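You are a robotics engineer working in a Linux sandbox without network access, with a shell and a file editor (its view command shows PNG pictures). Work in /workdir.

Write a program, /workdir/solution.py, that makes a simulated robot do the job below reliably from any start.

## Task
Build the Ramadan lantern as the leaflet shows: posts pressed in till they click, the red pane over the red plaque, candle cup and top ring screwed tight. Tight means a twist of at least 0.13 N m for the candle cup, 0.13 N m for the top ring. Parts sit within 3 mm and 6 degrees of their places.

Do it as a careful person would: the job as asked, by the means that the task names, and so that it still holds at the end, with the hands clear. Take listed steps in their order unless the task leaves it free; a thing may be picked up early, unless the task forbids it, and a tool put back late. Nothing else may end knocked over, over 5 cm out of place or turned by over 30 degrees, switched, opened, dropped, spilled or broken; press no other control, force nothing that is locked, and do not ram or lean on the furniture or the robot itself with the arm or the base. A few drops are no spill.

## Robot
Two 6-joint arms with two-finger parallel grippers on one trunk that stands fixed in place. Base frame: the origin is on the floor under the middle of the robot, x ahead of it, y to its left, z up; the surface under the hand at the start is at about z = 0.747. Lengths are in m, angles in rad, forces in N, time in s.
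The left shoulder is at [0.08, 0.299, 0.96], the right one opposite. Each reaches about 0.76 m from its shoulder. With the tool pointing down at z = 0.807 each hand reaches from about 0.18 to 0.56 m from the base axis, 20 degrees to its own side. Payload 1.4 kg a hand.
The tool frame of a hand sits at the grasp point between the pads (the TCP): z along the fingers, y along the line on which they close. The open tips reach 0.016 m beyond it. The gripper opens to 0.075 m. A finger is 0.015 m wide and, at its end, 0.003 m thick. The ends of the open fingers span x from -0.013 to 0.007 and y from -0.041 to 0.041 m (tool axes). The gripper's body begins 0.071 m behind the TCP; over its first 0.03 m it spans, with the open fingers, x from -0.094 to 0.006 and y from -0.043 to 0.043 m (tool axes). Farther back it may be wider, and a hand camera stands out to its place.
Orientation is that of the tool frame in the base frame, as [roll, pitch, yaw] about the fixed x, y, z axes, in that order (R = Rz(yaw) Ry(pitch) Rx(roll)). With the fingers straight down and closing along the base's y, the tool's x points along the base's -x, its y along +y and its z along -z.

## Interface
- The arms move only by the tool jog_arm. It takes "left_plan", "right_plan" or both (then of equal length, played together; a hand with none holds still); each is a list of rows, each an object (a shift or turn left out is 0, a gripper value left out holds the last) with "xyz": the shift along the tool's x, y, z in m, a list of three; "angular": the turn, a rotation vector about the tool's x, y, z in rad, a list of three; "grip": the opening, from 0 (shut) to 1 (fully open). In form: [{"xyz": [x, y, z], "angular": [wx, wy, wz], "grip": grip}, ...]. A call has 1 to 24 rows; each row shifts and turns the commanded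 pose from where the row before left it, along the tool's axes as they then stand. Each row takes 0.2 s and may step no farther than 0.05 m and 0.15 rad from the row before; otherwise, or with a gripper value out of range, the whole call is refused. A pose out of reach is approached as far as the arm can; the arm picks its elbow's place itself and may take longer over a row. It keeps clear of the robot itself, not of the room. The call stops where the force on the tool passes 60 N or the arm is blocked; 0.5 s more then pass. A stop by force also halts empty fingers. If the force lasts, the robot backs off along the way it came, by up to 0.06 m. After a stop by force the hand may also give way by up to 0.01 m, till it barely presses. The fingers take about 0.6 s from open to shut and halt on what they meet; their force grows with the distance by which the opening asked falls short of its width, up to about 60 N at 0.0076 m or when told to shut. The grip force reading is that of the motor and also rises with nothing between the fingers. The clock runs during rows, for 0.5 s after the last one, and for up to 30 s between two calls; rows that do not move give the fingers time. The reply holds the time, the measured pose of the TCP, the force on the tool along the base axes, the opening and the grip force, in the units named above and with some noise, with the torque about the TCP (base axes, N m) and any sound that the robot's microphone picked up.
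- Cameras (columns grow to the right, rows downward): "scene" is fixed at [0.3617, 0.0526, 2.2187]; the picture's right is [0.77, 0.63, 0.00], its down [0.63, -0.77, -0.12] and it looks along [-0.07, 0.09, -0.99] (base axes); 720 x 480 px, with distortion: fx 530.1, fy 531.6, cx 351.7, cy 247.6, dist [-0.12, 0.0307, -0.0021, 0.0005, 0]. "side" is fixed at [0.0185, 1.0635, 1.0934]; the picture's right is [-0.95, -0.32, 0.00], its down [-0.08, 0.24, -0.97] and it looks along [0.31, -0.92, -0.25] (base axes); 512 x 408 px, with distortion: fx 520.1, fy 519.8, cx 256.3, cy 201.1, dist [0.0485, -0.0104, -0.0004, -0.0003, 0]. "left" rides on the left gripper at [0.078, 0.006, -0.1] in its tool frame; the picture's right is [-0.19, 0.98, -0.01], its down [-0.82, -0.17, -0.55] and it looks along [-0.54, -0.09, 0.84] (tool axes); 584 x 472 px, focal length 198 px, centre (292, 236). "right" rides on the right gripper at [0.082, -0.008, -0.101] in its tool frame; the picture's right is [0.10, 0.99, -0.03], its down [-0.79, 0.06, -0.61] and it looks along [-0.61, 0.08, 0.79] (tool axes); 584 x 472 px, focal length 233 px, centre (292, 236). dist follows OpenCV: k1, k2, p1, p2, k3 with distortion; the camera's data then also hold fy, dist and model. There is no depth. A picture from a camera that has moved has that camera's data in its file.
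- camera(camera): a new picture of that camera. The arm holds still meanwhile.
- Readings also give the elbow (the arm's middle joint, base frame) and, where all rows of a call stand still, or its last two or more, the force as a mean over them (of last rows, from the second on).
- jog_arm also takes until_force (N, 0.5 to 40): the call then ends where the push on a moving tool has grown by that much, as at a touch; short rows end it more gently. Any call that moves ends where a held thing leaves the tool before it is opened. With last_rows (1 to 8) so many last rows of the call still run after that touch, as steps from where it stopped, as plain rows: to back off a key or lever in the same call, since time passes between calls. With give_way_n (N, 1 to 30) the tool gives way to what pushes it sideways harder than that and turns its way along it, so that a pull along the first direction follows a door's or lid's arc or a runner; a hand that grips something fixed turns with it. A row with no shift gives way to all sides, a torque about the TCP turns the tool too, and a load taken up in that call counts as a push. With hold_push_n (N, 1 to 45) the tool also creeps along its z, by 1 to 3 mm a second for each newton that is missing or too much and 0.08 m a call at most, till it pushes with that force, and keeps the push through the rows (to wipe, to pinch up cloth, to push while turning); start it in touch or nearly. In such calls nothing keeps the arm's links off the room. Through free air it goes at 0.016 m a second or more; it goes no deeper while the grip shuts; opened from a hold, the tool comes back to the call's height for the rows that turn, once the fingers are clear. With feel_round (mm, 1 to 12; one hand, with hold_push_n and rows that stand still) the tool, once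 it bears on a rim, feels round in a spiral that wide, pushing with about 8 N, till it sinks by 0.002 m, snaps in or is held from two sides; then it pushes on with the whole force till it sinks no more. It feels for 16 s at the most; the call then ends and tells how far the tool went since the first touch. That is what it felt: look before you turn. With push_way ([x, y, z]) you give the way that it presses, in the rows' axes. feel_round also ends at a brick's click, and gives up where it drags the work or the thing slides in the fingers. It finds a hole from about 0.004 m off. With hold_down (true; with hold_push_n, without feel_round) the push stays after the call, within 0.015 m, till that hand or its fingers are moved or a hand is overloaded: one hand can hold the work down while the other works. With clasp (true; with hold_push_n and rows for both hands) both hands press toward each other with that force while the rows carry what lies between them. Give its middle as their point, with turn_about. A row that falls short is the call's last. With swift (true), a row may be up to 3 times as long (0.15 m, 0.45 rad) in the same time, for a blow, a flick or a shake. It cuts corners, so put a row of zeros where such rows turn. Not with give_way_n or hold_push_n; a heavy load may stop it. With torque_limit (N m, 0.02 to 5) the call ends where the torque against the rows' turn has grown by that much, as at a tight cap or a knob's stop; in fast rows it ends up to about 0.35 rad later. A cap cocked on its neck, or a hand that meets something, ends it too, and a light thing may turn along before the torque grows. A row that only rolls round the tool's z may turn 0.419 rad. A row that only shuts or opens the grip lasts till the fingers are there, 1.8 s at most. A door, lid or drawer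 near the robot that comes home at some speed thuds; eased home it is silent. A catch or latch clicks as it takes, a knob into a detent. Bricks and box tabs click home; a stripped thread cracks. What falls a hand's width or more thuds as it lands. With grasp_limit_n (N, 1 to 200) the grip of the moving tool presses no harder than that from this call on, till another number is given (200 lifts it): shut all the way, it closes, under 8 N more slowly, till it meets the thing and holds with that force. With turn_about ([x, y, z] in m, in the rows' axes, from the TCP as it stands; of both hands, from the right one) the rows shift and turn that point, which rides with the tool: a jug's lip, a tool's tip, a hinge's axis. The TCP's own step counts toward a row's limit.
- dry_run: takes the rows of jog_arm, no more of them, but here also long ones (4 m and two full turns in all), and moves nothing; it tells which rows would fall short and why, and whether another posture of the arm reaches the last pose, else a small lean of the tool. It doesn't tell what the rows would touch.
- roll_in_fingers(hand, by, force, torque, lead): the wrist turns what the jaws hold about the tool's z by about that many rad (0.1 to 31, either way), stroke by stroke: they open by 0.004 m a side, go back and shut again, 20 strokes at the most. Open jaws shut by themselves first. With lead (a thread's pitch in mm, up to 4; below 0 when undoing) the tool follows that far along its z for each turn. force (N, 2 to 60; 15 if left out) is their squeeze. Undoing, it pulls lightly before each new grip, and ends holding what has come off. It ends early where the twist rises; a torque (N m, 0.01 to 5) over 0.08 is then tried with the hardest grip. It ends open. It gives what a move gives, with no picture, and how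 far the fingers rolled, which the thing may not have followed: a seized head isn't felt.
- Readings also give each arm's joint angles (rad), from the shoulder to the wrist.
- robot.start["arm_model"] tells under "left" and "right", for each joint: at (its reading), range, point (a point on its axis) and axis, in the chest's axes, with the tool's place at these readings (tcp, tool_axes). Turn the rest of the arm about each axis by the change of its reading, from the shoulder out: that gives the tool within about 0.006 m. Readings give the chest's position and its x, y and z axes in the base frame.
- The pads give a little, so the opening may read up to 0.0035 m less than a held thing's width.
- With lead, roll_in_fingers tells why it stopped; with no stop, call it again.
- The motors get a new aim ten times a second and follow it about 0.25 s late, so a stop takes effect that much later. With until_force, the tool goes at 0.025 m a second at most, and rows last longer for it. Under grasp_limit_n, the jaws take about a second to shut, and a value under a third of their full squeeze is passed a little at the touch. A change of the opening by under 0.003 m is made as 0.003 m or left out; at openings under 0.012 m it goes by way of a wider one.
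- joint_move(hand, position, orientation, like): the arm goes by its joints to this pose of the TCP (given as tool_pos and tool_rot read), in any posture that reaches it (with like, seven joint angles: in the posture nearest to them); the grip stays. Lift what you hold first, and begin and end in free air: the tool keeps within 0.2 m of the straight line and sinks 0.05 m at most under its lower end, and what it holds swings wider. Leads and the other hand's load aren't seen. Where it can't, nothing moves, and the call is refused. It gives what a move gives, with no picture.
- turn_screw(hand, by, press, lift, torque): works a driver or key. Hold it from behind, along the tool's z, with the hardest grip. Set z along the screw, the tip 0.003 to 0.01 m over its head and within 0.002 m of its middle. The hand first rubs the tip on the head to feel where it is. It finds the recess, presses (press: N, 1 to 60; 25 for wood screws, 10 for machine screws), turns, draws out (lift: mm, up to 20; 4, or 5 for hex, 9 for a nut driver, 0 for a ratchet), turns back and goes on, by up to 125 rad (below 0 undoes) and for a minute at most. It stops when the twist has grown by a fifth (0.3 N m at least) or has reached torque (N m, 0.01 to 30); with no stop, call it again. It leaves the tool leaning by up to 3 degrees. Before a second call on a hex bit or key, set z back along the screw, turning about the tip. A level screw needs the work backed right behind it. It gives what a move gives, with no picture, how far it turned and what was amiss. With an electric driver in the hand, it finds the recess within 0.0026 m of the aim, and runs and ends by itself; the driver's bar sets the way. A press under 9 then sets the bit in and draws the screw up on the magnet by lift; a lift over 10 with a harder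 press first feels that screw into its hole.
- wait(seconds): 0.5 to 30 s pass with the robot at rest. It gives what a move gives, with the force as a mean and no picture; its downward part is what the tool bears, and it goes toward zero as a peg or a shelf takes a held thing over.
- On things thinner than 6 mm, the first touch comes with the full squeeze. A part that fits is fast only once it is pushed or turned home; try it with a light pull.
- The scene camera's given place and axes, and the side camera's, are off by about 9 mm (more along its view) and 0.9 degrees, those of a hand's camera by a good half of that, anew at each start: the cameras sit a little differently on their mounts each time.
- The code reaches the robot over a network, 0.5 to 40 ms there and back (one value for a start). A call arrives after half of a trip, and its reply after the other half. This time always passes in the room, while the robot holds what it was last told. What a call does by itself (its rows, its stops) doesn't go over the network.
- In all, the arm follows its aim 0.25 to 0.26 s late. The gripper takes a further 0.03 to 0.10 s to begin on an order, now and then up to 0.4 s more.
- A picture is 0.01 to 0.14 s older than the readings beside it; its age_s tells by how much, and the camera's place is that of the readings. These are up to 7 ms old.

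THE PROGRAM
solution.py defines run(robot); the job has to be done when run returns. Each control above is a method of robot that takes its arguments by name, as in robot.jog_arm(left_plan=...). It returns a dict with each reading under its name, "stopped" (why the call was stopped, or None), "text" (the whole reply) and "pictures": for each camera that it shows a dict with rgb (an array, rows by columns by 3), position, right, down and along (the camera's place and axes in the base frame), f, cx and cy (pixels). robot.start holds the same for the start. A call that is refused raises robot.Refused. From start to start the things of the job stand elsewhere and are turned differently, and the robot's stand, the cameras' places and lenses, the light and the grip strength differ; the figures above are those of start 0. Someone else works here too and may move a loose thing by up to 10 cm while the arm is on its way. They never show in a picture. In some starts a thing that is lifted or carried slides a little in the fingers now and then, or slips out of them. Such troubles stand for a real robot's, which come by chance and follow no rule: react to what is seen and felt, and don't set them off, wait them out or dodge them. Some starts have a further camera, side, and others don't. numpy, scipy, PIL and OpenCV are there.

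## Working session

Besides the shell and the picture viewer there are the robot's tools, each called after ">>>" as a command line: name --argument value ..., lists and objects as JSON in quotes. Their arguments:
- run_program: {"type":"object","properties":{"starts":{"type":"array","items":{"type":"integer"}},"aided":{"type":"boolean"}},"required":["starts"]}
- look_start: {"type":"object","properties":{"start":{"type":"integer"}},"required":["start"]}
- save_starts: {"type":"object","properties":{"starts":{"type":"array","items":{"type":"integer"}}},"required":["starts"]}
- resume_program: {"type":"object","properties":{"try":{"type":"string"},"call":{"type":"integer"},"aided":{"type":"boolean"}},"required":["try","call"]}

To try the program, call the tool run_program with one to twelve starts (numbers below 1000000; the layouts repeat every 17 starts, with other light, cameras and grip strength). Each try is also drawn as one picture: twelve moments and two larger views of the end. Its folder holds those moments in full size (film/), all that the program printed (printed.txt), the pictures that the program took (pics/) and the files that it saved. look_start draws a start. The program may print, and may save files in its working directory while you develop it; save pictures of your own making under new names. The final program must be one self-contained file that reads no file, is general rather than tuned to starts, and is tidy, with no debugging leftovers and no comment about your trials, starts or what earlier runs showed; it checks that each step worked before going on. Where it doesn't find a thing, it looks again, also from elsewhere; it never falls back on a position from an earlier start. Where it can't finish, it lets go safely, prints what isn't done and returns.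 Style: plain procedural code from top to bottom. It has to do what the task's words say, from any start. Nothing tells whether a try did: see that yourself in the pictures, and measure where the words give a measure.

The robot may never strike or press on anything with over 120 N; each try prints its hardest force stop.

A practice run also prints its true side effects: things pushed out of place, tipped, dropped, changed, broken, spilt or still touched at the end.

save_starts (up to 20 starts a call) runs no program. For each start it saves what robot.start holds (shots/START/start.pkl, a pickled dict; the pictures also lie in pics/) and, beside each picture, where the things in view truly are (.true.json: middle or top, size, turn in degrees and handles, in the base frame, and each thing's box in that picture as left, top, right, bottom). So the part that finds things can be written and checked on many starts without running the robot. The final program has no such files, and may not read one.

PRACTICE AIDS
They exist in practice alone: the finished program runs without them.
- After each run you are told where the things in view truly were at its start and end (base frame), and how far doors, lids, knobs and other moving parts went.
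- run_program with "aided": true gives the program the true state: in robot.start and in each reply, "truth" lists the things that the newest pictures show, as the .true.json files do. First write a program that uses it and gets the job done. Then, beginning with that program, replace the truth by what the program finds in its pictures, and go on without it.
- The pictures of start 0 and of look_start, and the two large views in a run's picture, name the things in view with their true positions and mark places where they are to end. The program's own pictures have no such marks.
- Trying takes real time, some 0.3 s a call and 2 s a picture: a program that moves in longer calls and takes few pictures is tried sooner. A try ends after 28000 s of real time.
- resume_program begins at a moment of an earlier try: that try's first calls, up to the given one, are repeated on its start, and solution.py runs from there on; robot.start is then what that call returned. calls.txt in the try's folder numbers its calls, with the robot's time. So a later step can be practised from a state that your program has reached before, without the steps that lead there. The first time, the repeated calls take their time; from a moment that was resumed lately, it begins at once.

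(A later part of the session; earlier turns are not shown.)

```bash
cd /workdir && cat src/e_*.py
```

```text
# ---------------------------------------------------------------- finding things by colour and shape

CELL = 0.003
PANE_COLOURS = ('red', 'green', 'blue', 'yellow')
POSTS = ('post 1', 'post 2', 'post 3', 'post 4')
RING_RESTS = [rx(1.81), rx(1.45) @ rz(0.6), rx(1.45) @ rz(-0.6)]


def learn_greys(views):
    """Each camera's colour cast, from its own grey fingers."""
    for hand in HANDS:
        own = [view for view in views if view['hand'] == hand]
        fingers = cv2.erode(1 - beside_gripper(own[0], 1), np.ones((25, 25), np.uint8)) > 0
        grey = np.median([np.median(view['rgb'][fingers], axis=0) / np.median(view['rgb'][fingers]) for view in own], 0)
        ARM[hand]['grey'] = (grey / grey.mean()).astype(np.float32)


def likeness(view, colour, rgb):
    """How much some pixels of a view look like a colour, from 0 to 1."""
    r, g, b = np.log(rgb / ARM[view['hand']]['grey'] + 6).transpose(2, 0, 1)
    if colour == 'red':
        value = np.minimum(r - g - 0.45, 2.5 * (r - g) - (r - b)) / 0.5
    elif colour == 'green':
        value = (g - np.maximum(r, b + 0.1)) / 0.3
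    elif colour == 'blue':
        value = (b - g - 0.3) / 0.4
    elif colour == 'white':
        value = np.exp(np.minimum(r, b)) / 200
    elif colour == 'warm':
        value = (r - b) / 0.25
    else:
        value = np.minimum(r - b - 0.45, 4 * (0.66 * (r - b) - r + g)) / 0.9
    return np.clip(value, 0, 1)


def seen_on(plane, size, cell, view, picture):
    """A picture as it falls on a plane; rows run along the plane's x, columns along its y."""
    P = (inv(view['T']) @ plane)[:3]
    H = np.array([[view['f'], 0, CENTRE[0]], [0, view['f'], CENTRE[1]], [0, 0, 1]]) @ (P[:, [1, 0, 3]] * [cell, cell, 1])
    flat = cv2.warpPerspective(picture, H, (size[1], size[0]), flags=cv2.INTER_LINEAR | cv2.WARP_INVERSE_MAP)
    flat[H[2, 0] * np.arange(size[1]) + H[2, 1] * np.arange(size[0])[:, None] + H[2, 2] < 0.02] = 0
    return flat


def trust_in(view, level):
    """How much each pixel counts: the hand not at all; on a level plane the near ones most, the leaflet not."""
    weight = beside_gripper(view, 4).astype(np.float32)
    if level:
        eye, way = view['T'][:3, 3], rays(view, np.indices((59, 73))[::-1].reshape(2, -1).T * 8 + 3.5)
        nearness = np.exp(-0.7 * (norm(way[:, :2]) / np.maximum(-way[:, 2], 0.01)) ** 2)
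        nearness[hidden(eye + 2 * way, eye, np.vstack([solids_of([THINGS['leaflet']]), view['hands']]))] = 0
        weight *= cv2.resize(nearness.reshape(59, 73).astype(np.float32), SIZE)
    return weight


def below(view, plane, size, cell):
    """The first and last cells of the part of a grid that lies near a view."""
    return np.clip((apply(inv(plane), view['T'][:3, 3])[:2] + [[-0.5], [0.5]]) / cell, 0, size).astype(int)


def mosaic(views, picture_of, planes, size, cell=CELL):
    """The mean of the views' pictures on some planes."""
    total = np.zeros((len(planes), *size, np.atleast_3d(picture_of(views[0])).shape[2] + 1), np.float32)
    for view in views:
        low, high = below(view, planes[0], size, cell)
        if np.all(high > low):
            weight = trust_in(view, planes[0][2, 2] > 0.9)
            weighted = np.dstack([np.atleast_3d(picture_of(view)) * weight[..., None], weight]).astype(np.float32)
            for plane, part in zip(planes, total[:, low[0]:high[0], low[1]:high[1]]):
                part += seen_on(plane @ shift(*low * cell, 0), high - low, cell, view, weighted)
    return total[..., :-1] / (total[..., -1:] + 0.02)


def bench():
    """The strip of the table in front of the leaflet, as a patch: its corner's pose and its size in cells."""
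    corner = THINGS['leaflet']['T'] @ shift(-0.6, -0.42, 0)
    return raised(corner, WORLD['table'] - corner[2, 3]), np.array([400, 170])


def patch_around(point, reach):
    return shift(point[0] - reach, point[1] - reach, WORLD['table']), np.full(2, int(2 * reach / CELL))


def colour_volume(views, colour, patch, heights):
    planes = [raised(patch[0], height) for height in heights]
    return mosaic(views, lambda view: np.sqrt(likeness(view, colour, view['rgb'])), planes, patch[1])[..., 0]


def level_edges(views, patch, height):
    """The level edges at a height, as complex numbers: twice the angle of the edge's normal, and as their
    length how well the views agree on it."""
    plane, size = patch[0] @ shift(-CELL / 4, -CELL / 4, height), patch[1]
    total, count = np.zeros(2 * size, np.complex64), np.full(2 * size, 0.3, np.float32)
    for view in views:
        low, high = below(view, plane, 2 * size, CELL / 2)
        if np.all(high > low + 2):
            flat, weight = (seen_on(plane @ shift(*low * CELL / 2, 0), high - low, CELL / 2, view, picture)
                            for picture in (np.sqrt(view['rgb'] + np.float32(4)), np.sqrt(trust_in(view, True))))
            twice = sum(np.moveaxis((cv2.Sobel(flat, -1, 0, 1) + 1j * cv2.Sobel(flat, -1, 1, 0)) ** 2, 2, 0))
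            weight = cv2.erode(weight, np.ones((5, 5), np.uint8))
            total[low[0]:high[0], low[1]:high[1]] += weight * twice / (np.abs(twice) + 4)
            count[low[0]:high[0], low[1]:high[1]] += weight
    return (total / count).reshape(size[0], 2, size[1], 2).mean((1, 3))


def resting(kind, R):
    """The pose of a part that is turned by R and rests on a level top, with its middle over the origin."""
    thing = {'kind': kind, 'T': pose(R)}
    return pose(R, [*-middle(thing)[:2], -skin(thing)[:, 2].min()])


def best_cells(values, count):
    return np.column_stack(np.unravel_index(np.argsort(-values.ravel())[:count], values.shape))


def look_up(grid, cells, offsets):
    strides = np.array(grid.strides) // grid.itemsize
    return grid.ravel().take((cells @ strides[-2:])[:, None] + offsets.round().astype(int) @ strides, mode='clip')


def best_places(kind, patch, cells, poses, scores):
    """The poses that score best, each at a place of its own that no known thing takes up."""
    taken, left, places = solids_of(THINGS.values()), np.max(scores, axis=0), []
    while left.max() > 0 and len(places) < 4:
        i = left.argmax()
        thing = {'kind': kind, 'T': patch[0] @ shift(*cells[i] * CELL, 0) @ poses[np.argmax([row[i] for row in scores])]}
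        left[norm(cells - cells[i]) * CELL < 0.018] = 0
        if distance(middle(thing)[None], taken)[0] > 0.008 and (distance(skin(thing), taken) < 0).mean() < 0.04:
            places.append(thing['T'])
    return places


def places_by_body(kind, rests, patch, volume):
    """Where a part would be full of its colour and the space round it not."""
    poses, scores, cells, root = [], [], None, np.sqrt(volume)
    for R in rests:
        rest = {'kind': kind, 'T': resting(kind, R)}
        cloud = np.random.default_rng(0).uniform(skin(rest).min(0) - 0.02, skin(rest).max(0) + 0.02, (30000, 3))
        cloud = cloud[cloud[:, 2] > 0.12 * skin(rest)[:, 2].max()]
        gap = distance(cloud, solids_of([rest]))
        inside, around = cloud[(gap < 0) & (gap > -0.008)][:90], cloud[(gap > 0.006) & (gap < 0.016)][:130]
        if cells is None:
            layer = volume[int((inside[:, 2].mean() + 0.009) / (2 * CELL))]
            width = 2 * int(np.ptp(inside[:, :2], axis=0).min() / CELL / 2) + 1
            cells = best_cells(cv2.blur(layer, (width, width)) - cv2.blur(layer, (2 * width + 5, 2 * width + 5)), 4000)
        turns = np.arange(24) * np.pi / 12 if R[2, 2] < 0.9 else np.arange(9 if SYMMETRY[kind] else 1) * np.pi / 18
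        for T in [pose(rz(turn), height * UP) for turn in turns for height in (0, BOARD * WORLD['mm'])]:
            fill, halo = (look_up(root, cells, apply(T, p)[:, [2, 0, 1]] / CELL / [2, 1, 1]) for p in (inside, around))
            scores.append(fill.mean(1) - np.square(np.square(halo)).mean(1) ** 0.25)
            poses.append(T @ rest['T'])
    return best_places(kind, patch, cells, poses, scores)


def places_by_rim(kind, patch, edges_at, tint_at):
    """Where level edges and the colour at them look like a standing pane's or candle's top, or the ring's loop."""
    mm = WORLD['mm']
    if kind == 'ring':
        marks, heights = np.vstack([hoop(LOOP + k * WIRE, 0) for k in (-1, 0, 1)]), np.array([7, 13, 19]) * mm
        hanging = pose(rx(QUARTER)) @ shift(0, 0, -LOOP_MIDDLE * mm)
    else:
        marks = edge([-PANE_HALF, 0, 0], [PANE_HALF, 0, 0], 3) if kind == 'pane' else hoop(11, 0)
        heights = np.add([0, BOARD], PANE_TOP if kind == 'pane' else CANDLE_TOP) * mm
        hanging = shift(0, 0, -heights[0])
    width, inward, power = {'pane': (3, 0.7, 1), 'candle': (9, 0.7, 3), 'ring': (13, 1, 1)}[kind]
    layers, poses, scores = [(height, edges_at(height), tint_at(height - 3 * mm)) for height in heights], [], []
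    cells = best_cells(sum(cv2.blur(np.abs(edges) * tint ** 2, (width, width)) for _, edges, tint in layers), 5000)
    for height, edges, tint in layers:
        for turn in np.arange(48 if kind == 'pane' else 1) * np.pi / 48:
            offsets, along = (marks[:, :3] @ rz(turn).T)[:, :2] * mm / CELL, marks[:, 3:] @ rz(turn).T
            met = (-look_up(edges, cells, offsets) * (along[:, 0] - 1j * along[:, 1]) ** 2).real.mean(1)
            scores.append(met * look_up(tint, cells, inward * offsets).mean(1) ** power)
            poses.append(pose(rz(turn), height * UP) @ hanging)
    return best_places(kind, patch, cells, poses, scores)


def colour_of(name):
    return {'candle': 'white'}.get(name, name if name in PANE_COLOURS else 'brass')


def kind_of(name):
    return 'pane' if name in PANE_COLOURS else name.split()[0]


def contrast(thing, views):
    """How much more of its colour a thing shows than what is seen just beside it."""
    own, sums = solids_of([thing]), np.zeros((2, 2))
    for view in views:
        eye, pixels = view['T'][:3, 3], project(view, skin(thing))
        low, high = np.clip([pixels.min(0) - 6, pixels.max(0) + 6], 0, SIZE - 1)
        pixels = np.random.default_rng(0).uniform(low, high, (400, 2))
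        near, far = (eye + rays(view, pixels) * (norm(middle(thing) - eye) + more) for more in (0, 0.15))
        free = ~hidden(near, eye, in_the_way(view, all_but(thing)))
        looks = likeness(view, colour_of(thing['name']), sample(view['rgb'], pixels[None], cv2.INTER_LINEAR))[0]
        beside = hidden(far, eye, own, -6 * MM) & ~hidden(far, eye, own, -1.5 * MM)
        sums += [(looks[free & part].sum(), (free & part).sum()) for part in (hidden(far, eye, own), beside)]
    return np.subtract(*sums[:, 0] / (sums[:, 1] + 5))


def likely_poses(thing):
    """A rough pose and those that it is easily mistaken for."""
    T, kind = thing['T'], thing['kind']
    if kind == 'ring':
        loop = apply(T, LOOP_MIDDLE * WORLD['mm'] * UP)
        return [about(pivot, rz(k * np.pi / 5)) @ T for pivot in (loop, middle(thing)) for k in range(10)]
    if kind in ('post', 'pane') and T[2, 2] > 0.9:
        levels = [raised(T, WORLD['table'] + height - T[2, 3]) for height in (0, BOARD * MM)]
        moves = [pose(rz(k * np.pi / 8)) for k in range(4)] if kind == 'post' else [shift(x * MM, 0, 0) for x in (-7, 0, 7)]
        return [level @ move for level in levels for move in moves]
    return [T]


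def settle(thing, views):
    """Fits a thing that is known only roughly; returns how well its edges and its colour bear the result out."""
    views, kind = best_views(thing, views, 8), thing['kind']
    lean = {'roof': 5, 'ring': 20}.get(kind, 0.3)
    reaches = (8, 6, 4, 3, 2) if kind in ('plinth', 'roof') else (4, 3, 2)
    fit_from(likely_poses(thing), [thing], views[:5], (6, 6, 3, lean, lean, 15), reaches)
    return fit([thing], views, (4, 4, 3, lean, lean, 10))[0] + min(contrast(thing, views), 0.3)


def search(name, views, places):
    """Tries a part at some places in turn, and notes the one where it fits best."""
    best = (0.58, None)
    for tries, T in enumerate(places):
        thing = {'name': name, 'kind': kind_of(name), 'T': T}
        score = settle(thing, views)
        note('   try', name, middle(thing) * 1000, score, contrast(thing, best_views(thing, views, 8)), level=2)  # DEV
        best = max(best, (score, thing), key=lambda pair: pair[0])
        if best[0] > 0.8 - 0.03 * tries:
            break
    if best[1]:
        THINGS[name] = {**best[1], 'score': best[0]}


def find_parts(names, views, patch):
    """Looks for some parts on a patch of the table; returns the names of those that it misses."""
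    volume = cache(lambda colour: colour_volume(views, colour, patch, np.arange(27) * 2 * CELL) ** 3)
    edges_at = cache(lambda height: level_edges(views, patch, height))
    for name in names:
        THINGS.pop(name, None)
        kind, colour, by_rim, by_body = kind_of(name), colour_of(name), [], []
        if kind in ('pane', 'candle', 'ring'):
            by_rim = places_by_rim(kind, patch, edges_at, lambda height: colour_volume(views, colour, patch, [height])[0])
        if colour == 'brass':
            by_body = places_by_body(kind, RING_RESTS if kind == 'ring' else [np.eye(3)], patch, volume(colour))
        search(name, views, [T for pair in zip_longest(by_body, by_rim) for T in pair if T is not None])
    return [name for name in names if name not in THINGS]


def find_leaflet(views, points):
    """Finds the leaning plane that holds most features, and the page from how they spread in it."""
    points, best = points[(points[:, 2] > WORLD['table'] - 0.04) & (norm(points[:, :2]) < 1.1)], (0, None, None)
    for turn in np.radians(np.arange(-170, -10, 0.5)):
        R = rz(turn) @ rx(QUARTER - PAGE_LEAN)
        depth = points @ R[:, 2]
        close = np.exp(-((depth - depth[:, None]) / 0.004) ** 2)
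        if close.sum(1).max() > best[0]:
            best = (close.sum(1).max(), R, points[close[close.sum(1).argmax()] > 0.3])
    _, R, printed = best
    printed = printed[np.all(np.abs((printed - np.median(printed, 0)) @ R) < [0.3, 0.22, 1], axis=1)]
    normal = np.linalg.svd(printed - printed.mean(0))[2][2]
    R = rotmat(np.cross(R[:, 2], normal) * np.sign(R[:, 2] @ normal)) @ R
    low, high = np.percentile(printed @ R, [2, 98], axis=0)
    page = pose(R, R @ ((low + high) / 2 - [0, PAGE_HEIGHT * MM / 2, 0]))
    leaflet = THINGS['leaflet'] = {'name': 'leaflet', 'kind': 'leaflet', 'T': page @ pose(rx(PAGE_LEAN - QUARTER))}
    views = best_views(leaflet, views, 10)
    starts = [page @ pose(rx(PAGE_LEAN - QUARTER), (x, y, 0)) for x in (-0.015, 0, 0.015) for y in (-0.015, 0, 0.015)]
    fit_from(starts, [leaflet], views[:6], (10, 10, 1, 0.2, 0.2, 2), (8, 5, 3), page)
    return fit([leaflet], views, (4, 4, 2, 0.5, 0.5, 1), frame=page)[0] > 0.4


def read_leaflet(views):
    """The panes' colours in the order back, left, right, front, from the leaflet's fifth and sixth picture."""
    leaflet = THINGS['leaflet']
    page, views = leaflet['T'] @ pose(rx(QUARTER - PAGE_LEAN)), best_views(leaflet, views, 6)
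    patches = [page @ shift(x * MM, y * MM, 0) for x, y in ((165, 208), (141, 204), (-154, 66), (-90, 225))]
    colours = np.median(mosaic(views, lambda view: view['rgb'], patches, np.array([12, 18]), MM), axis=(1, 2))
    r, g, b = np.log((colours[:3] + 6) / (colours[3] + 6)).T
    looks = {'green': g - (r + b) / 2, 'blue': b - g, 'yellow': r - (g + b) / 2}
    note('leaflet', looks, level=2)  # DEV
    return (*max(permutations(looks), key=lambda order: sum(looks[c][i] for i, c in enumerate(order))), 'red')


def level_on(thing, views):
    """Turns the frame so that a thing stands level in it, and takes the table's height from its foot."""
    motion = about(thing['T'][:3, 3], rotmat(np.cross(thing['T'][:3, 2], UP)))
    for holder, key in [(arm, 'base') for arm in ARM.values()] + [(other, 'T') for other in THINGS.values()]:
        holder[key] = motion @ holder[key]
    place_views(views)
    WORLD['table'] = thing['T'][2, 3]


def find_plinth(views):
    """Finds the plinth, trying several sizes, and takes the size of all parts from it."""
    tried = []
    for scale in (0.94, 0.98, 1.02):
        make_shapes(scale)
        if not find_parts(['plinth'], views, bench()):
            plinth = THINGS['plinth']
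            for _ in range(3):
                score, growth = fit([plinth], best_views(plinth, views, 16), (4, 4, 4, 0.3, 0.3, 3), growth=0.03)
                make_shapes(WORLD['mm'] / MM * (1 + growth))
            tried.append((score, WORLD['mm'] / MM, plinth))
    if tried:
        note('plinth', [(round(a, 2), round(b, 3)) for a, b, _ in tried], level=2)  # DEV
        _, scale, THINGS['plinth'] = max(tried, key=lambda row: row[0])
        THINGS['plinth']['score'] = _  # DEV
        make_shapes(scale)
    return bool(tried)


def find_blocks(views, height, size, slack, count):
    """Finds the level rectangles of about a size that stand on the bench, such as the boards; returns their solids."""
    corner, cells = bench()[0] @ shift(-0.18, -0.03, 0), bench()[1] + [120, 40]
    edges, found, blocks = level_edges(views, (corner, cells), height), [], []
    half, leeway = (np.array(size) / 2 / CELL).round().astype(int), int(slack / CELL)
    for turn in np.radians(np.arange(-30, 30.1, 0.75)):
        T = about(np.r_[cells / 2, 0], rz(turn))
        along = cv2.warpAffine((edges * np.exp(-2j * turn)).real, T[[1, 0]][:, [1, 0, 3]], cells[::-1],
                               flags=cv2.INTER_LINEAR | cv2.WARP_INVERSE_MAP)
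        lines = [cv2.blur(along, (2 * half[1] - 9, 1)), cv2.blur(-along, (1, 2 * half[0] - 9))]
        near = [np.sqrt(np.maximum(maximum_filter1d(lines[k], 2 * leeway + 1, k), 0)) for k in (0, 1)]
        score = sum(np.roll(near[k], side * half[k], k) for k in (0, 1) for side in (-1, 1)) / 4
        for cell in best_cells(score * (score == maximum_filter1d(score.max(1), 150)[:, None]), count):
            steps = [cell[k] + side * half[k] + np.arange(-leeway, leeway + 1) for k in (0, 1) for side in (-1, 1)]
            cuts = [lines[0][:, cell[1]]] * 2 + [lines[1][cell[0]]] * 2
            sides = [step[cut.take(step, mode='clip').argmax()] for step, cut in zip(steps, cuts)]
            found.append((score[tuple(cell)], apply(corner, apply(T, block(*sides, -9, height / CELL)) * CELL)))
    for score, corners in sorted(found, key=lambda pair: -pair[0]):
        if score > 0.48 and len(blocks) < count and all(norm(corners.mean(0) - b.mean(0)) > 0.3 for b in blocks):
            note('block', score, corners.mean(0), level=2)  # DEV
            blocks.append(corners)
    return blocks


def turn_to_plaque(views):
    """Turns the plinth's frame so that the red plaque lies on its -y side; tells whether one side is clearly red."""
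    plinth, mm, reds = THINGS['plinth'], WORLD['mm'], []
    for k in range(4):
        spots = apply(plinth['T'] @ pose(rz(k * QUARTER)), np.linspace([-18, -66, 14], [18, -66, 14], 9) * mm)
        seen = [likeness(view, 'red', sample(view['rgb'], project(view, spots)[None])).mean() for view in views
                if share_seen(view, spots, THINGS.values()) > 0.8]
        reds.append(sum(seen) / (len(seen) + 1))
    plinth['T'] = plinth['T'] @ pose(rz(np.argmax(reds) * QUARTER))
    note('plaque', np.array(reds))  # DEV
    return max(reds) > 0.1 + 1.5 * sorted(reds)[2]
```

```bash
cd /workdir && cat src/f_*.py src/g_*.py
```

```text
# ---------------------------------------------------------------- keeping clear

TRUNK = np.array([faces_of(block(-0.3, 0.16, -0.44, 0.44, 0.6, 0.86)), faces_of(block(-0.1, 0, -0.04, 0.04, 0.8, 1.6))]
                 + [faces_of(np.vstack([circle(0.055, -0.1), circle(0.055, 0.09)]) + FOOT[hand]) for hand in HANDS])
BALL = unit(np.vstack([np.eye(3), -np.eye(3), block(-1, 1, -1, 1, -1, 1)]))
LINK_RADIUS = 0.042
ARM_MARGIN = np.repeat([0.008, 0.025], [9, 10])[:, None, None] * [0, 0, 0, 1]
OPEN = 0.075
TUCKED = [np.array([0, -0.1, 1.45, 1.3, 0, 0]), np.array([0, -0.6, 1.7, 1.2, 0, 0]), np.array([0, 0.1, 1.0, 1.1, 0, 0])]
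PARKED = {'left': TUCKED[0] + [0.9, 0, 0, 0, 0, 0], 'right': TUCKED[0] - [0.7, 0, 0, 0, 0, 0]}


def links(hand, q):
    """Points along an arm, from its shoulder to its wrist."""
    places = apply(ARM[hand]['base'], FOOT[hand] + skeleton(q + ARM[hand]['offset'])[0])
    return np.vstack([np.linspace(places[1], places[2], 5), np.linspace(places[2], places[3], 5)[1:], places[4]])


def arm_solids(hand, q, width):
    balls = [np.c_[BALL, -BALL @ centre - LINK_RADIUS] for centre in links(hand, q)]
    return np.vstack([placed(gripper(hand, width)['faces'], true_pose(hand, q, ARM[hand])), balls])


def obstacles(things, arms=()):
    """What to keep clear of: the furniture, some things and, with room to spare, some arms' solids."""
    return {'faces': np.vstack([WORLD['furniture'], solids_of(things)] + [faces - ARM_MARGIN for faces in arms]),
            'skin': np.vstack([np.zeros((0, 3))] + [skin(thing) for thing in things])}


def gap_to(room, points, faces):
    """The gap between a body, given by its skin and its solids, and the obstacles or the table."""
    centre = points.mean(0)
    reach = norm(points - centre).max() + 0.04
    near_faces = room['faces'][(room['faces'] @ np.r_[centre, 1]).max(1) < reach]
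    near_skin = room['skin'][norm(room['skin'] - centre) < reach]
    return min(distance(points, near_faces).min(), distance(near_skin, faces).min(initial=0.04),
               points[:, 2].min() - WORLD['table'])


def clearance(hand, q, width, room, load=None, slack=0.0):
    """The smallest gap round an arm and its load. The fingertips count as farther off by the slack."""
    T, shape = true_pose(hand, q, ARM[hand]), gripper(hand, width)
    faces = placed(shape['faces'], T)
    gaps = [gap_to(room, apply(T, shape['fingers']), faces[[0, 2]]) + slack,
            gap_to(room, apply(T, shape['body']), np.delete(faces, [0, 2], 0)),
            distance(links(hand, q)[3:], room['faces']).min() - LINK_RADIUS,
            distance(apply(forward(hand, q), np.vstack(shape['solids'])), TRUNK).min()]
    if load:
        carried = {'kind': load['kind'], 'T': T @ load['hold']}
        gaps.append(gap_to(room, skin(carried), solids_of([carried])))
    return min(gaps)


def effort(hand, a, b):
    """About how far the hand travels between two postures, its turn counted in."""
    return norm((b - a) * [0.45, 0.45, 0.4, 0.3, 0.25, 0.15])


def route(hand, start, goal, width, room, load, detours=150):
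    """Postures that lead from one to another with nothing in the way, or None."""
    gap = cache(lambda *q: clearance(hand, np.array(q), width, room, load))

    def clear(a, b):
        for q in np.linspace(a, b, int(effort(hand, a, b) / 0.02) + 2):
            wanted = min(0.028, *(gap(*end) - 0.002 + 0.1 * effort(hand, q, end) for end in (start, goal)))
            if gap(*q) < wanted:
                return False
        return True

    def lifted(q, tucked, share):
        return q + share * (tucked - q) * [0, 1, 1, 1, 1, 0]

    rng, shares = np.random.default_rng(0), (0, 0.25, 0.55, 1)
    ways = [[start, lifted(start, tucked, a), lifted(goal, tucked, b), goal]
            for tucked in TUCKED for a in shares for b in shares]
    ways.sort(key=lambda way: sum(effort(hand, a, b) for a, b in zip(way, way[1:])))
    for _ in range(detours):
        tucked = TUCKED[rng.integers(len(TUCKED))]
        asides = [np.clip(lifted(q, tucked, rng.uniform(0, 0.6)) + rng.normal(0, 0.2, 6), Q_LOW + 0.1, Q_HIGH - 0.1)
                  for q in (start, goal)]
        ways.append([start, asides[0], lifted(asides[0], tucked, 1), lifted(asides[1], tucked, 1), asides[1], goal])
    return next((way[1:] for way in ways if all(b[2] > FOREARM_BEND + 0.2 and clear(a, b) for a, b in zip(way, way[1:]))), None)


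# ---------------------------------------------------------------- choosing grasps and viewpoints

# Per kind, in mm: the height at which the pads take it, its width there, and how deep it goes into its seat.
GRIP = {'cup': (23, 32, STUD), 'candle': (44, 22, CUP_TOP - CUP_FLOOR), 'post': (POST_TOP - 15, 16, PEG),
        'pane': (PANE_TOP - 7, 3, PANE_TOP + 1), 'roof': (62, 42, SKIRT), 'ring': (6, 22, STUD)}
SCREWED = ('cup', 'ring')
PAD, STROKE_OPENING, FIRST_TURN = 0.009, 0.052, 0.4
TILTS = np.radians([15, 0, 25, 35, -15, -30, 45, 52, 60, 67, 75, -45, -60, -70, -80, 82, 90, -90, 104])


def grasp(point, heading, tilt):
    """The tool's pose with the middle of its pads at a point."""
    return pose(pointing(heading, tilt), point) @ shift(0, 0, -PAD)


def grasps(thing, unusual):
    """Ways to take a thing: heading and tilt in its own frame, how far back along a pane's top, how far the jaws
    stand askew, and how much wider than the thing they open."""
    kind, rng = thing['kind'], np.random.default_rng(0)
    sides = SYMMETRY[kind] if kind in ('post', 'pane') else 0
    if not unusual:
        headings = np.arange(sides) * 2 * np.pi / sides if sides else bearing(thing['T'][2]) + np.arange(24) * np.pi / 12
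        return [(heading, tilt, 0, 0, 0.012 if kind == 'pane' else 0.016) for heading in headings for tilt in TILTS]
    ways = rng.uniform([0, -1.5, 0, -0.5, 0.009], [2 * np.pi, 1.8, 14, 0.5, 0.013], (3000, 5))
    if sides:
        ways[:, 0] -= wrap(ways[:, 0], 2 * np.pi / sides)
    return ways * [1, 1, kind == 'pane', kind == 'pane', 1]


def strain(q):
    """How near a posture is to the joints' limits and to a straight elbow."""
    return np.square(np.maximum(1 - np.r_[q - Q_LOW, Q_HIGH - q, (q[2] - FOREARM_BEND - 0.2) / 2] / 0.25, 0)).sum()


def cost_of(hand, T, heights, width=None, room=None, slack=0.004):
    """What it costs to hold the tool at some heights over a pose: endless where it can't, more where it is tight."""
    postures = []
    for height in heights:
        postures.append(joints_for(hand, raised(T, height)))
        if postures[-1] is None:
            return np.inf
    gap = min(clearance(hand, q, width, room, slack=slack) for q in postures) if room else 1
    return np.inf if gap < 0.006 else max(map(strain, postures)) + 2 * max(0, 1 - (gap - 0.006) / 0.012) ** 2


def pick_options(thing, unusual=False):
    """The grasps that can be reached with level jaws, cheapest first."""
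    kind, room, mm, options = thing['kind'], obstacles(all_but(thing)), WORLD['mm'], []
    lying = thing['T'][2, 2] < 0.7
    for heading, tilt, back, skew, spare in grasps(thing, unusual):
        point = rz(heading) @ [-back, 0, GRIP[kind][0] + 0.15 * back] * mm
        G = grasp(point, heading, tilt) @ shift(0, 0, -0.002 * lying)
        T, opening = thing['T'] @ about(point, rz(skew)) @ G, GRIP[kind][1] * mm + spare + 0.025 * abs(skew)
        for hand in HANDS if abs(T[2, 1]) < 0.2 and T[2, 2] < -0.2 else ():
            cost = cost_of(hand, T, (0, 0.035), opening, room, 0.014 if lying else 0.004)
            cost += 0.5 * (tilt - 0.25) ** 2 + 2 * abs(skew) + 0.01 * back + 60 * (0.016 - spare)
            if cost < np.inf:
                options.append({'cost': cost, 'hand': hand, 'at': inv(thing['T']) @ T, 'hold': inv(G), 'opening': opening})
    if not unusual and min([option['cost'] for option in options], default=np.inf) > 1:
        options += pick_options(thing, True)
    return sorted(options, key=lambda option: option['cost'])


def place_option(kind, hand, hold, seats, room=None):
    """The cheapest of a held part's like poses in some seats, the far ones first: cost and pose."""
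    count, best = SYMMETRY[kind] if kind in ('post', 'pane', 'roof') else 24, (np.inf, None)
    heights, opening = (0, GRIP[kind][2] * WORLD['mm'] + 0.02), GRIP[kind][1] * WORLD['mm'] + 0.01
    for T in [seat @ pose(rz(2 * np.pi * k / count)) for seat in seats for k in range(count)]:
        q = joints_for(hand, T @ inv(hold))
        cost = np.inf if q is None else 0.1 * q[5] ** 2 + 0.06 / norm(T[:3, 3] - foot(hand))
        if cost < np.inf and cost + strain(q) < best[0]:
            turns = (0, -FIRST_TURN) if kind in SCREWED else (0,)
            cost += max(cost_of(hand, T @ pose(rz(turn)) @ inv(hold), heights, opening, room, 0.008) for turn in turns)
            best = min(best, (cost, T), key=lambda pair: pair[0])
    return best


def transfer(kind, options, seats, room=None):
    """The cheapest of some grasps for taking a part and putting it into a seat: cost and grasp."""
    best = (np.inf, None)
    for option in options:
        if option['cost'] + 0.1 < best[0]:
            cost = option['cost'] + place_option(kind, option['hand'], option['hold'], seats, room)[0]
            best = min(best, (cost, option), key=lambda pair: pair[0])
    return best


def foot(hand):
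    return apply(ARM[hand]['base'], FOOT[hand])


def stroke_option(hand, point, room=None):
    """The best clockwise stroke about the upright through a point: worth, tilt, first and last heading."""
    best = (0, 0, 0, 0)
    for tilt in (0.25, 0.45, 0, 0.65, 0.85, -0.25):
        first, headings = None, bearing(point - foot(hand)) + np.linspace(1.8, -1.8, 19)
        for heading in headings if best[0] < 3.4 - abs(tilt - 0.25) else ():
            if cost_of(hand, grasp(point, heading, tilt), (0.006,), STROKE_OPENING, room) < 2:
                first = heading if first is None else first
                best = max(best, (first - heading - abs(tilt - 0.25), tilt, first, heading))
            else:
                first = None
    return best


def seat_of(name, number=0):
    """Where a part belongs, in the plinth's frame; a post in the socket with the given number."""
    mm, kind = WORLD['mm'], kind_of(name)
    if kind == 'post':
        return pose(p=square(SOCKET, PLINTH_TOP - PEG)[number] * mm)
    if kind == 'pane':
        return pose(rz((2, 3, 1, 0)[WORLD['panes'].index(name)] * QUARTER)) @ shift(0, -SOCKET * mm, PLINTH_TOP * mm)
    roof = POST_TOP - PEG - SKIRT
    return shift(0, 0, (PLINTH_TOP + {'cup': 0, 'candle': CUP_FLOOR, 'roof': roof, 'ring': roof + DOME_TOP}[kind]) * mm)


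def seats_for(name):
    """The seats that are still free for a part."""
    seats = [seat_of(name, number) for number in range(4 if name in POSTS else 1)]
    taken = [inv(THINGS['plinth']['T']) @ thing['T'] for thing in WORLD['built'] if thing['kind'] == 'post']
    return [seat for seat in seats if all(norm((seat - T)[:3, 3]) > 0.02 for T in taken)]


def building_spot():
    """A free pose for the plinth, turned clockwise from where it is, at which the hands can do all the rest."""
    plinth, spots, best = THINGS['plinth'], [], (np.inf, None)
    room = obstacles(all_but(plinth, THINGS['cup']))
    options = {name: pick_options(THINGS[name]) for name in (*PANE_COLOURS, 'post 1', 'roof', 'candle')}
    options = {name: found[:8] + found[8::len(found) // 8 + 1] for name, found in options.items() if found}
    for x, y in product(np.arange(-0.3, 0.31, 0.02), np.arange(-0.285, -0.08, 0.02)):
        spot = np.r_[apply(THINGS['leaflet']['T'], [x, y, 0])[:2], plinth['T'][2, 3]]
        way = np.linspace(plinth['T'][:3, 3], spot, 4)[1:, None] + circle(0.094, 0.008, 24) * WORLD['mm'] / MM
        tight = max(0, 0.012 - distance(way.reshape(-1, 3), room['faces']).min())
        crowded = max(0, 0.16 - distance([spot + 0.08 * UP], room['faces'])[0])
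        far = {hand: norm((spot - foot(hand))[:2]) for hand in HANDS}
        stretch = sum(max(0, far[found[0]['hand']] - 0.42) ** 2 for found in options.values())
        cost = 200 * tight + 15 * crowded + 300 * (min(far.values()) - 0.35) ** 2 + 30 * stretch
        spots.append((cost + 3 * norm(spot - plinth['T'][:3, 3]), *spot))
    for cost, *spot in sorted(spots)[:8]:
        loop = spot + seat_of('ring')[:3, 3] + LOOP_MIDDLE * WORLD['mm'] * UP
        cost += (3.6 - max(stroke_option(hand, loop)[0] for hand in HANDS)) ** 2 / 2
        for turn in np.arange(8) * np.pi / 12 if cost < best[0] else ():
            T = pose(rz(-turn) @ plinth['T'][:3, :3], spot)
            costs = [min(9, transfer(kind_of(name), found, [T @ seat_of(name)])[0] - found[0]['cost'])
                     for name, found in options.items()]
            best = min(best, (cost + 0.1 * turn + sum(costs), T, costs), key=lambda pair: pair[0])
    note('spot', best[0], np.array(best[2]))  # DEV
    return best[1]


def viewpoints(hand, points, others, arms=()):
    """Postures from which a hand's camera sees some points: worth, posture and the direction of its view."""
    arm, target, room, found = ARM[hand], points.mean(0), obstacles(THINGS.values(), arms), []
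    for heading, tilt, roll, *aside in np.random.default_rng(0).uniform([-1.4, -0.2, -2.2, -0.6, -0.6], [1.4, 1.4, 2.2, 0.6, 0.1], (240, 5)):
        R, sight, away = pointing(bearing(target - foot(hand)) + heading, tilt, roll), unit(np.r_[aside, 1]), 0.15
        while away < 0.45:
            T = pose(R, target) @ shift(*-apply(arm['mount'], sight * away))
            q = joints_for(hand, T, 0.1)
            gap = 0 if q is None else clearance(hand, q, OPEN, room)
            if gap > 0.03:
                view = {'hand': hand, 'T': T @ arm['mount'], 'f': arm['f'], 'width': OPEN,
                        'hands': np.vstack([WORLD['furniture'] + [0, 0, 0, 0.004], *arms])}
                found.append((share_seen(view, points, others) ** 2 / away, q, view['T'][:3, :3] @ sight))
                break
            away += 0.06 - 1.5 * gap
    return found


# ---------------------------------------------------------------- moving and looking
# A step that doesn't work raises RuntimeError, with what was seen or felt.

GIVE = 1 / np.array([400, 400, 400, 20, 20, 15])   # how far a motor falls behind its aim, rad per N m
STILL = {'xyz': [0, 0, 0]}


def require(condition, trouble):
    if not condition:
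        raise RuntimeError(trouble)


def reading(hand, name):
    return WORLD['reply'][f'{hand}_{name}']


def read_pose(hand):
    return pose(Rotation.from_euler('xyz', reading(hand, 'tool_rot')).as_matrix(), reading(hand, 'tool_pos'))


def lens_pose(picture):
    u, _, vt = np.linalg.svd(np.column_stack([picture['right'], picture['down'], picture['along']]))
    return pose(u @ vt, picture['position'])


def posture(hand):
    return inverse(hand, read_pose(hand))


def tool(hand):
    return true_pose(hand, posture(hand), ARM[hand])


def jog(hand, rows, **options):
    arm = ARM[hand]
    for first in range(0, len(rows), 24):
        reply = WORLD['reply'] = WORLD['robot'].jog_arm(**{hand + '_plan': rows[first:first + 24]}, **options)
        WORLD['heard'] += str(reply.get('heard') or '')
        if arm['load']:
            arm['load']['T'] = tool(hand) @ arm['load']['hold']
        if 'left the tool' in str(reply['stopped']):
            arm['load'] = None
        if reply['stopped'] or 'out of reach' in reply['text']:
            arm.update(aim=posture(hand), goal=tool(hand), lag=np.zeros(6))
            raise RuntimeError(f"the {hand} arm stopped: {reply['stopped'] or 'out of reach'}")


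def drive(hand, aims, still=0, **options):
    """Leads the motors' aims through some postures."""
    poses = [forward(hand, ARM[hand]['aim'])]
    for a, b in zip([ARM[hand]['aim'], *aims], aims):
        coarse = np.array([forward(hand, q) for q in np.linspace(a, b, 7)])
        steps = np.linalg.inv(coarse[:-1]) @ coarse[1:]
        count = int(6 * max(norm(steps[:, :3, 3]).max() / 0.042, norm(rotvec(steps[:, :3, :3])).max() / 0.13)) + 1
        poses += [forward(hand, q) for q in np.linspace(a, b, count + 1)[1:]]
    steps = [inv(A) @ B for A, B in zip(poses, poses[1:])]
    ARM[hand]['aim'] = aims[-1]
    jog(hand, [{'xyz': D[:3, 3].tolist(), 'angular': rotvec(D[:3, :3]).tolist()} for D in steps] + [STILL] * still, **options)


def set_jaws(hand, opening, force=200):
    jog(hand, [{'grip': min(float(opening) / OPEN, 1.0)}], grasp_limit_n=force)


def pushing(hand, q, force):
    """How far the aims have to lie beyond a posture for the pads to push down with a force."""
    places, axes, R = skeleton(q)
    levers = places[5] - R @ (WRIST - PAD * UP) - places
    return (GIVE + ARM[hand]['flex']) * np.cross(levers, axes)[:, 2] * force


def aims_for(hand, poses, force=0.0):
    postures = [joints_for(hand, T, 0.0) for T in poses]
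    require(all(q is not None for q in postures), f"the {hand} hand can't reach that far")
    ARM[hand]['goal'] = poses[-1]
    return [q + ARM[hand]['lag'] + pushing(hand, q, force) for q in postures]


def glide(hand, T, step=0.012, force=0.0, still=0):
    """Moves the tool in a straight line."""
    drive(hand, aims_for(hand, line(ARM[hand]['goal'], T, step), force), still)


def twist(hand, point, angle, force=0.0):
    """Turns the tool clockwise about the upright through a point."""
    turns = np.linspace(0, -angle, int(abs(angle) / 0.125) + 2)[1:]
    drive(hand, aims_for(hand, [about(point, rz(turn)) @ ARM[hand]['goal'] for turn in turns], force))


def off_goal(hand):
    """How far the foot of the load, or the middle of the pads, is from where it should be."""
    tip = ARM[hand]['load']['hold'][:3, 3] if ARM[hand]['load'] else PAD * UP
    return apply(tool(hand), tip) - apply(ARM[hand]['goal'], tip)


def home_in(hand, T, tolerance=0.4 * MM):
    """Moves the tool in a straight line, then shifts the aims till it really is there."""
    arm = ARM[hand]
    glide(hand, T, 0.008)
    for _ in range(6):
        note('     home', off_goal(hand) * 1000, level=3)  # DEV
        if norm(off_goal(hand) * [1, 1, 0.5]) < tolerance:
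            break
        arm['lag'] = np.clip(arm['lag'] + 0.75 * (joints_for(hand, T, 0.0) - posture(hand)), -0.02 - GIVE, 0.02 + GIVE)
        glide(hand, T)


def solids_now(hand):
    return arm_solids(hand, posture(hand), reading(hand, 'width'))


def room_for(hand, *left_out):
    return obstacles(all_but(ARM[hand]['load'], *left_out), [solids_now(OTHER[hand])])


def travel(hand, q, still=1):
    """Takes an arm to a posture, round whatever is in the way."""
    arm = ARM[hand]
    require(q is not None, f"the {hand} hand can't reach that far")
    if effort(hand, posture(hand), q) > 0.015:
        way = route(hand, posture(hand), q, reading(hand, 'width'), room_for(hand), arm['load'])
        require(way, f'no free way for the {hand} arm')
        arm.update(goal=true_pose(hand, q, arm), lag=np.zeros(6), amend=np.eye(4))
        drive(hand, [b for a, b in zip([posture(hand), *way], way) if norm(b - a) > 1e-6], still)


def look(hand):
    arm, picture = ARM[hand], WORLD['robot'].camera(camera=hand)['pictures'][hand]
    view = {'hand': hand, 'q': inverse(hand, lens_pose(picture) @ inv(arm['bracket'])), 'rgb': picture['rgb'],
            'f': arm['f'], 'width': reading(hand, 'width'), 'other': (posture(OTHER[hand]), reading(OTHER[hand], 'width'))}
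    place_views([view])
    return {**view, 'T': arm['amend'] @ view['T']}


def survey_postures(hand):
    """Postures of all sorts, high over the table, that look at the whole bench."""
    postures = []
    for i, heading in enumerate(np.linspace(*{'left': (1.35, -0.85), 'right': (-0.6, 1.0)}[hand], 22)):
        far, high, tilt, lean, roll = (0.5 + i * np.array([0.618, 0.414, 0.732, 0.449, 0.16])) % 1
        R = pointing(heading, 0.65 * tilt) @ rx(0.9 * lean - 0.45) @ rz(1.6 * np.sin(2 * np.pi * roll))
        reached = (joints_for(hand, pose(R, FOOT[hand] + rz(heading) @ [reach, 0, 0.09 * high - 0.005]), 0.06)
                   for reach in np.arange(0.26 + 0.08 * far + 0.05 * tilt, 0.2, -0.02))
        postures += [q for q in reached if q is not None][:1]
    return postures


def wake(robot):
    WORLD.update(robot=robot, reply=robot.start, errors=np.zeros(2 * len(ARM_SPREAD)), table=0.75, built=[], heard='')
    make_shapes(1.0)
    for hand in HANDS:
        picture = robot.start['pictures'][hand]
        ARM[hand] = {'bracket': inv(read_pose(hand)) @ lens_pose(picture), 'f': picture['f'], 'load': None}
        ARM[hand].update(arm_from(np.zeros(len(ARM_SPREAD)), hand), aim=posture(hand), lag=np.zeros(6), amend=np.eye(4))
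        drive(hand, [PARKED[hand]])


def survey():
    """Calibrates the arms, and finds the leaflet, the parts and the furniture."""
    views = []
    for hand in HANDS:
        for q in survey_postures(hand):
            drive(hand, [q], 2)
            views.append(look(hand))
        drive(hand, [PARKED[hand]])
    points = calibrate(views)
    learn_greys(views)
    require(find_leaflet(views, points), 'the leaflet is not to be seen')
    level_on(THINGS['leaflet'], views)
    WORLD['panes'] = read_leaflet(views)
    require(find_plinth(views), 'the plinth is not to be seen')
    WORLD['table'] = THINGS['plinth']['T'][2, 3]
    WORLD['built'].append(THINGS['plinth'])
    require(turn_to_plaque(views), 'the red plaque is not to be seen')
    missing = find_parts(['roof', *POSTS, 'cup', 'ring', *PANE_COLOURS, 'candle'], views, bench())
    find_parts(missing, views, bench())
    blocks = find_blocks(views, BOARD * WORLD['mm'], np.multiply((250, 280), WORLD['mm']), 0.003, 2)
    blocks += find_blocks(views, 0.085, (0.22, 0.286), 0.016, 1)
    trunk = pose(rz(bearing(foot('left') - foot('right')) - QUARTER), foot('left')) @ shift(*-FOOT['left'])
    WORLD['furniture'] = np.array([*placed(TRUNK, trunk), *map(faces_of, blocks)])
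    return views
```

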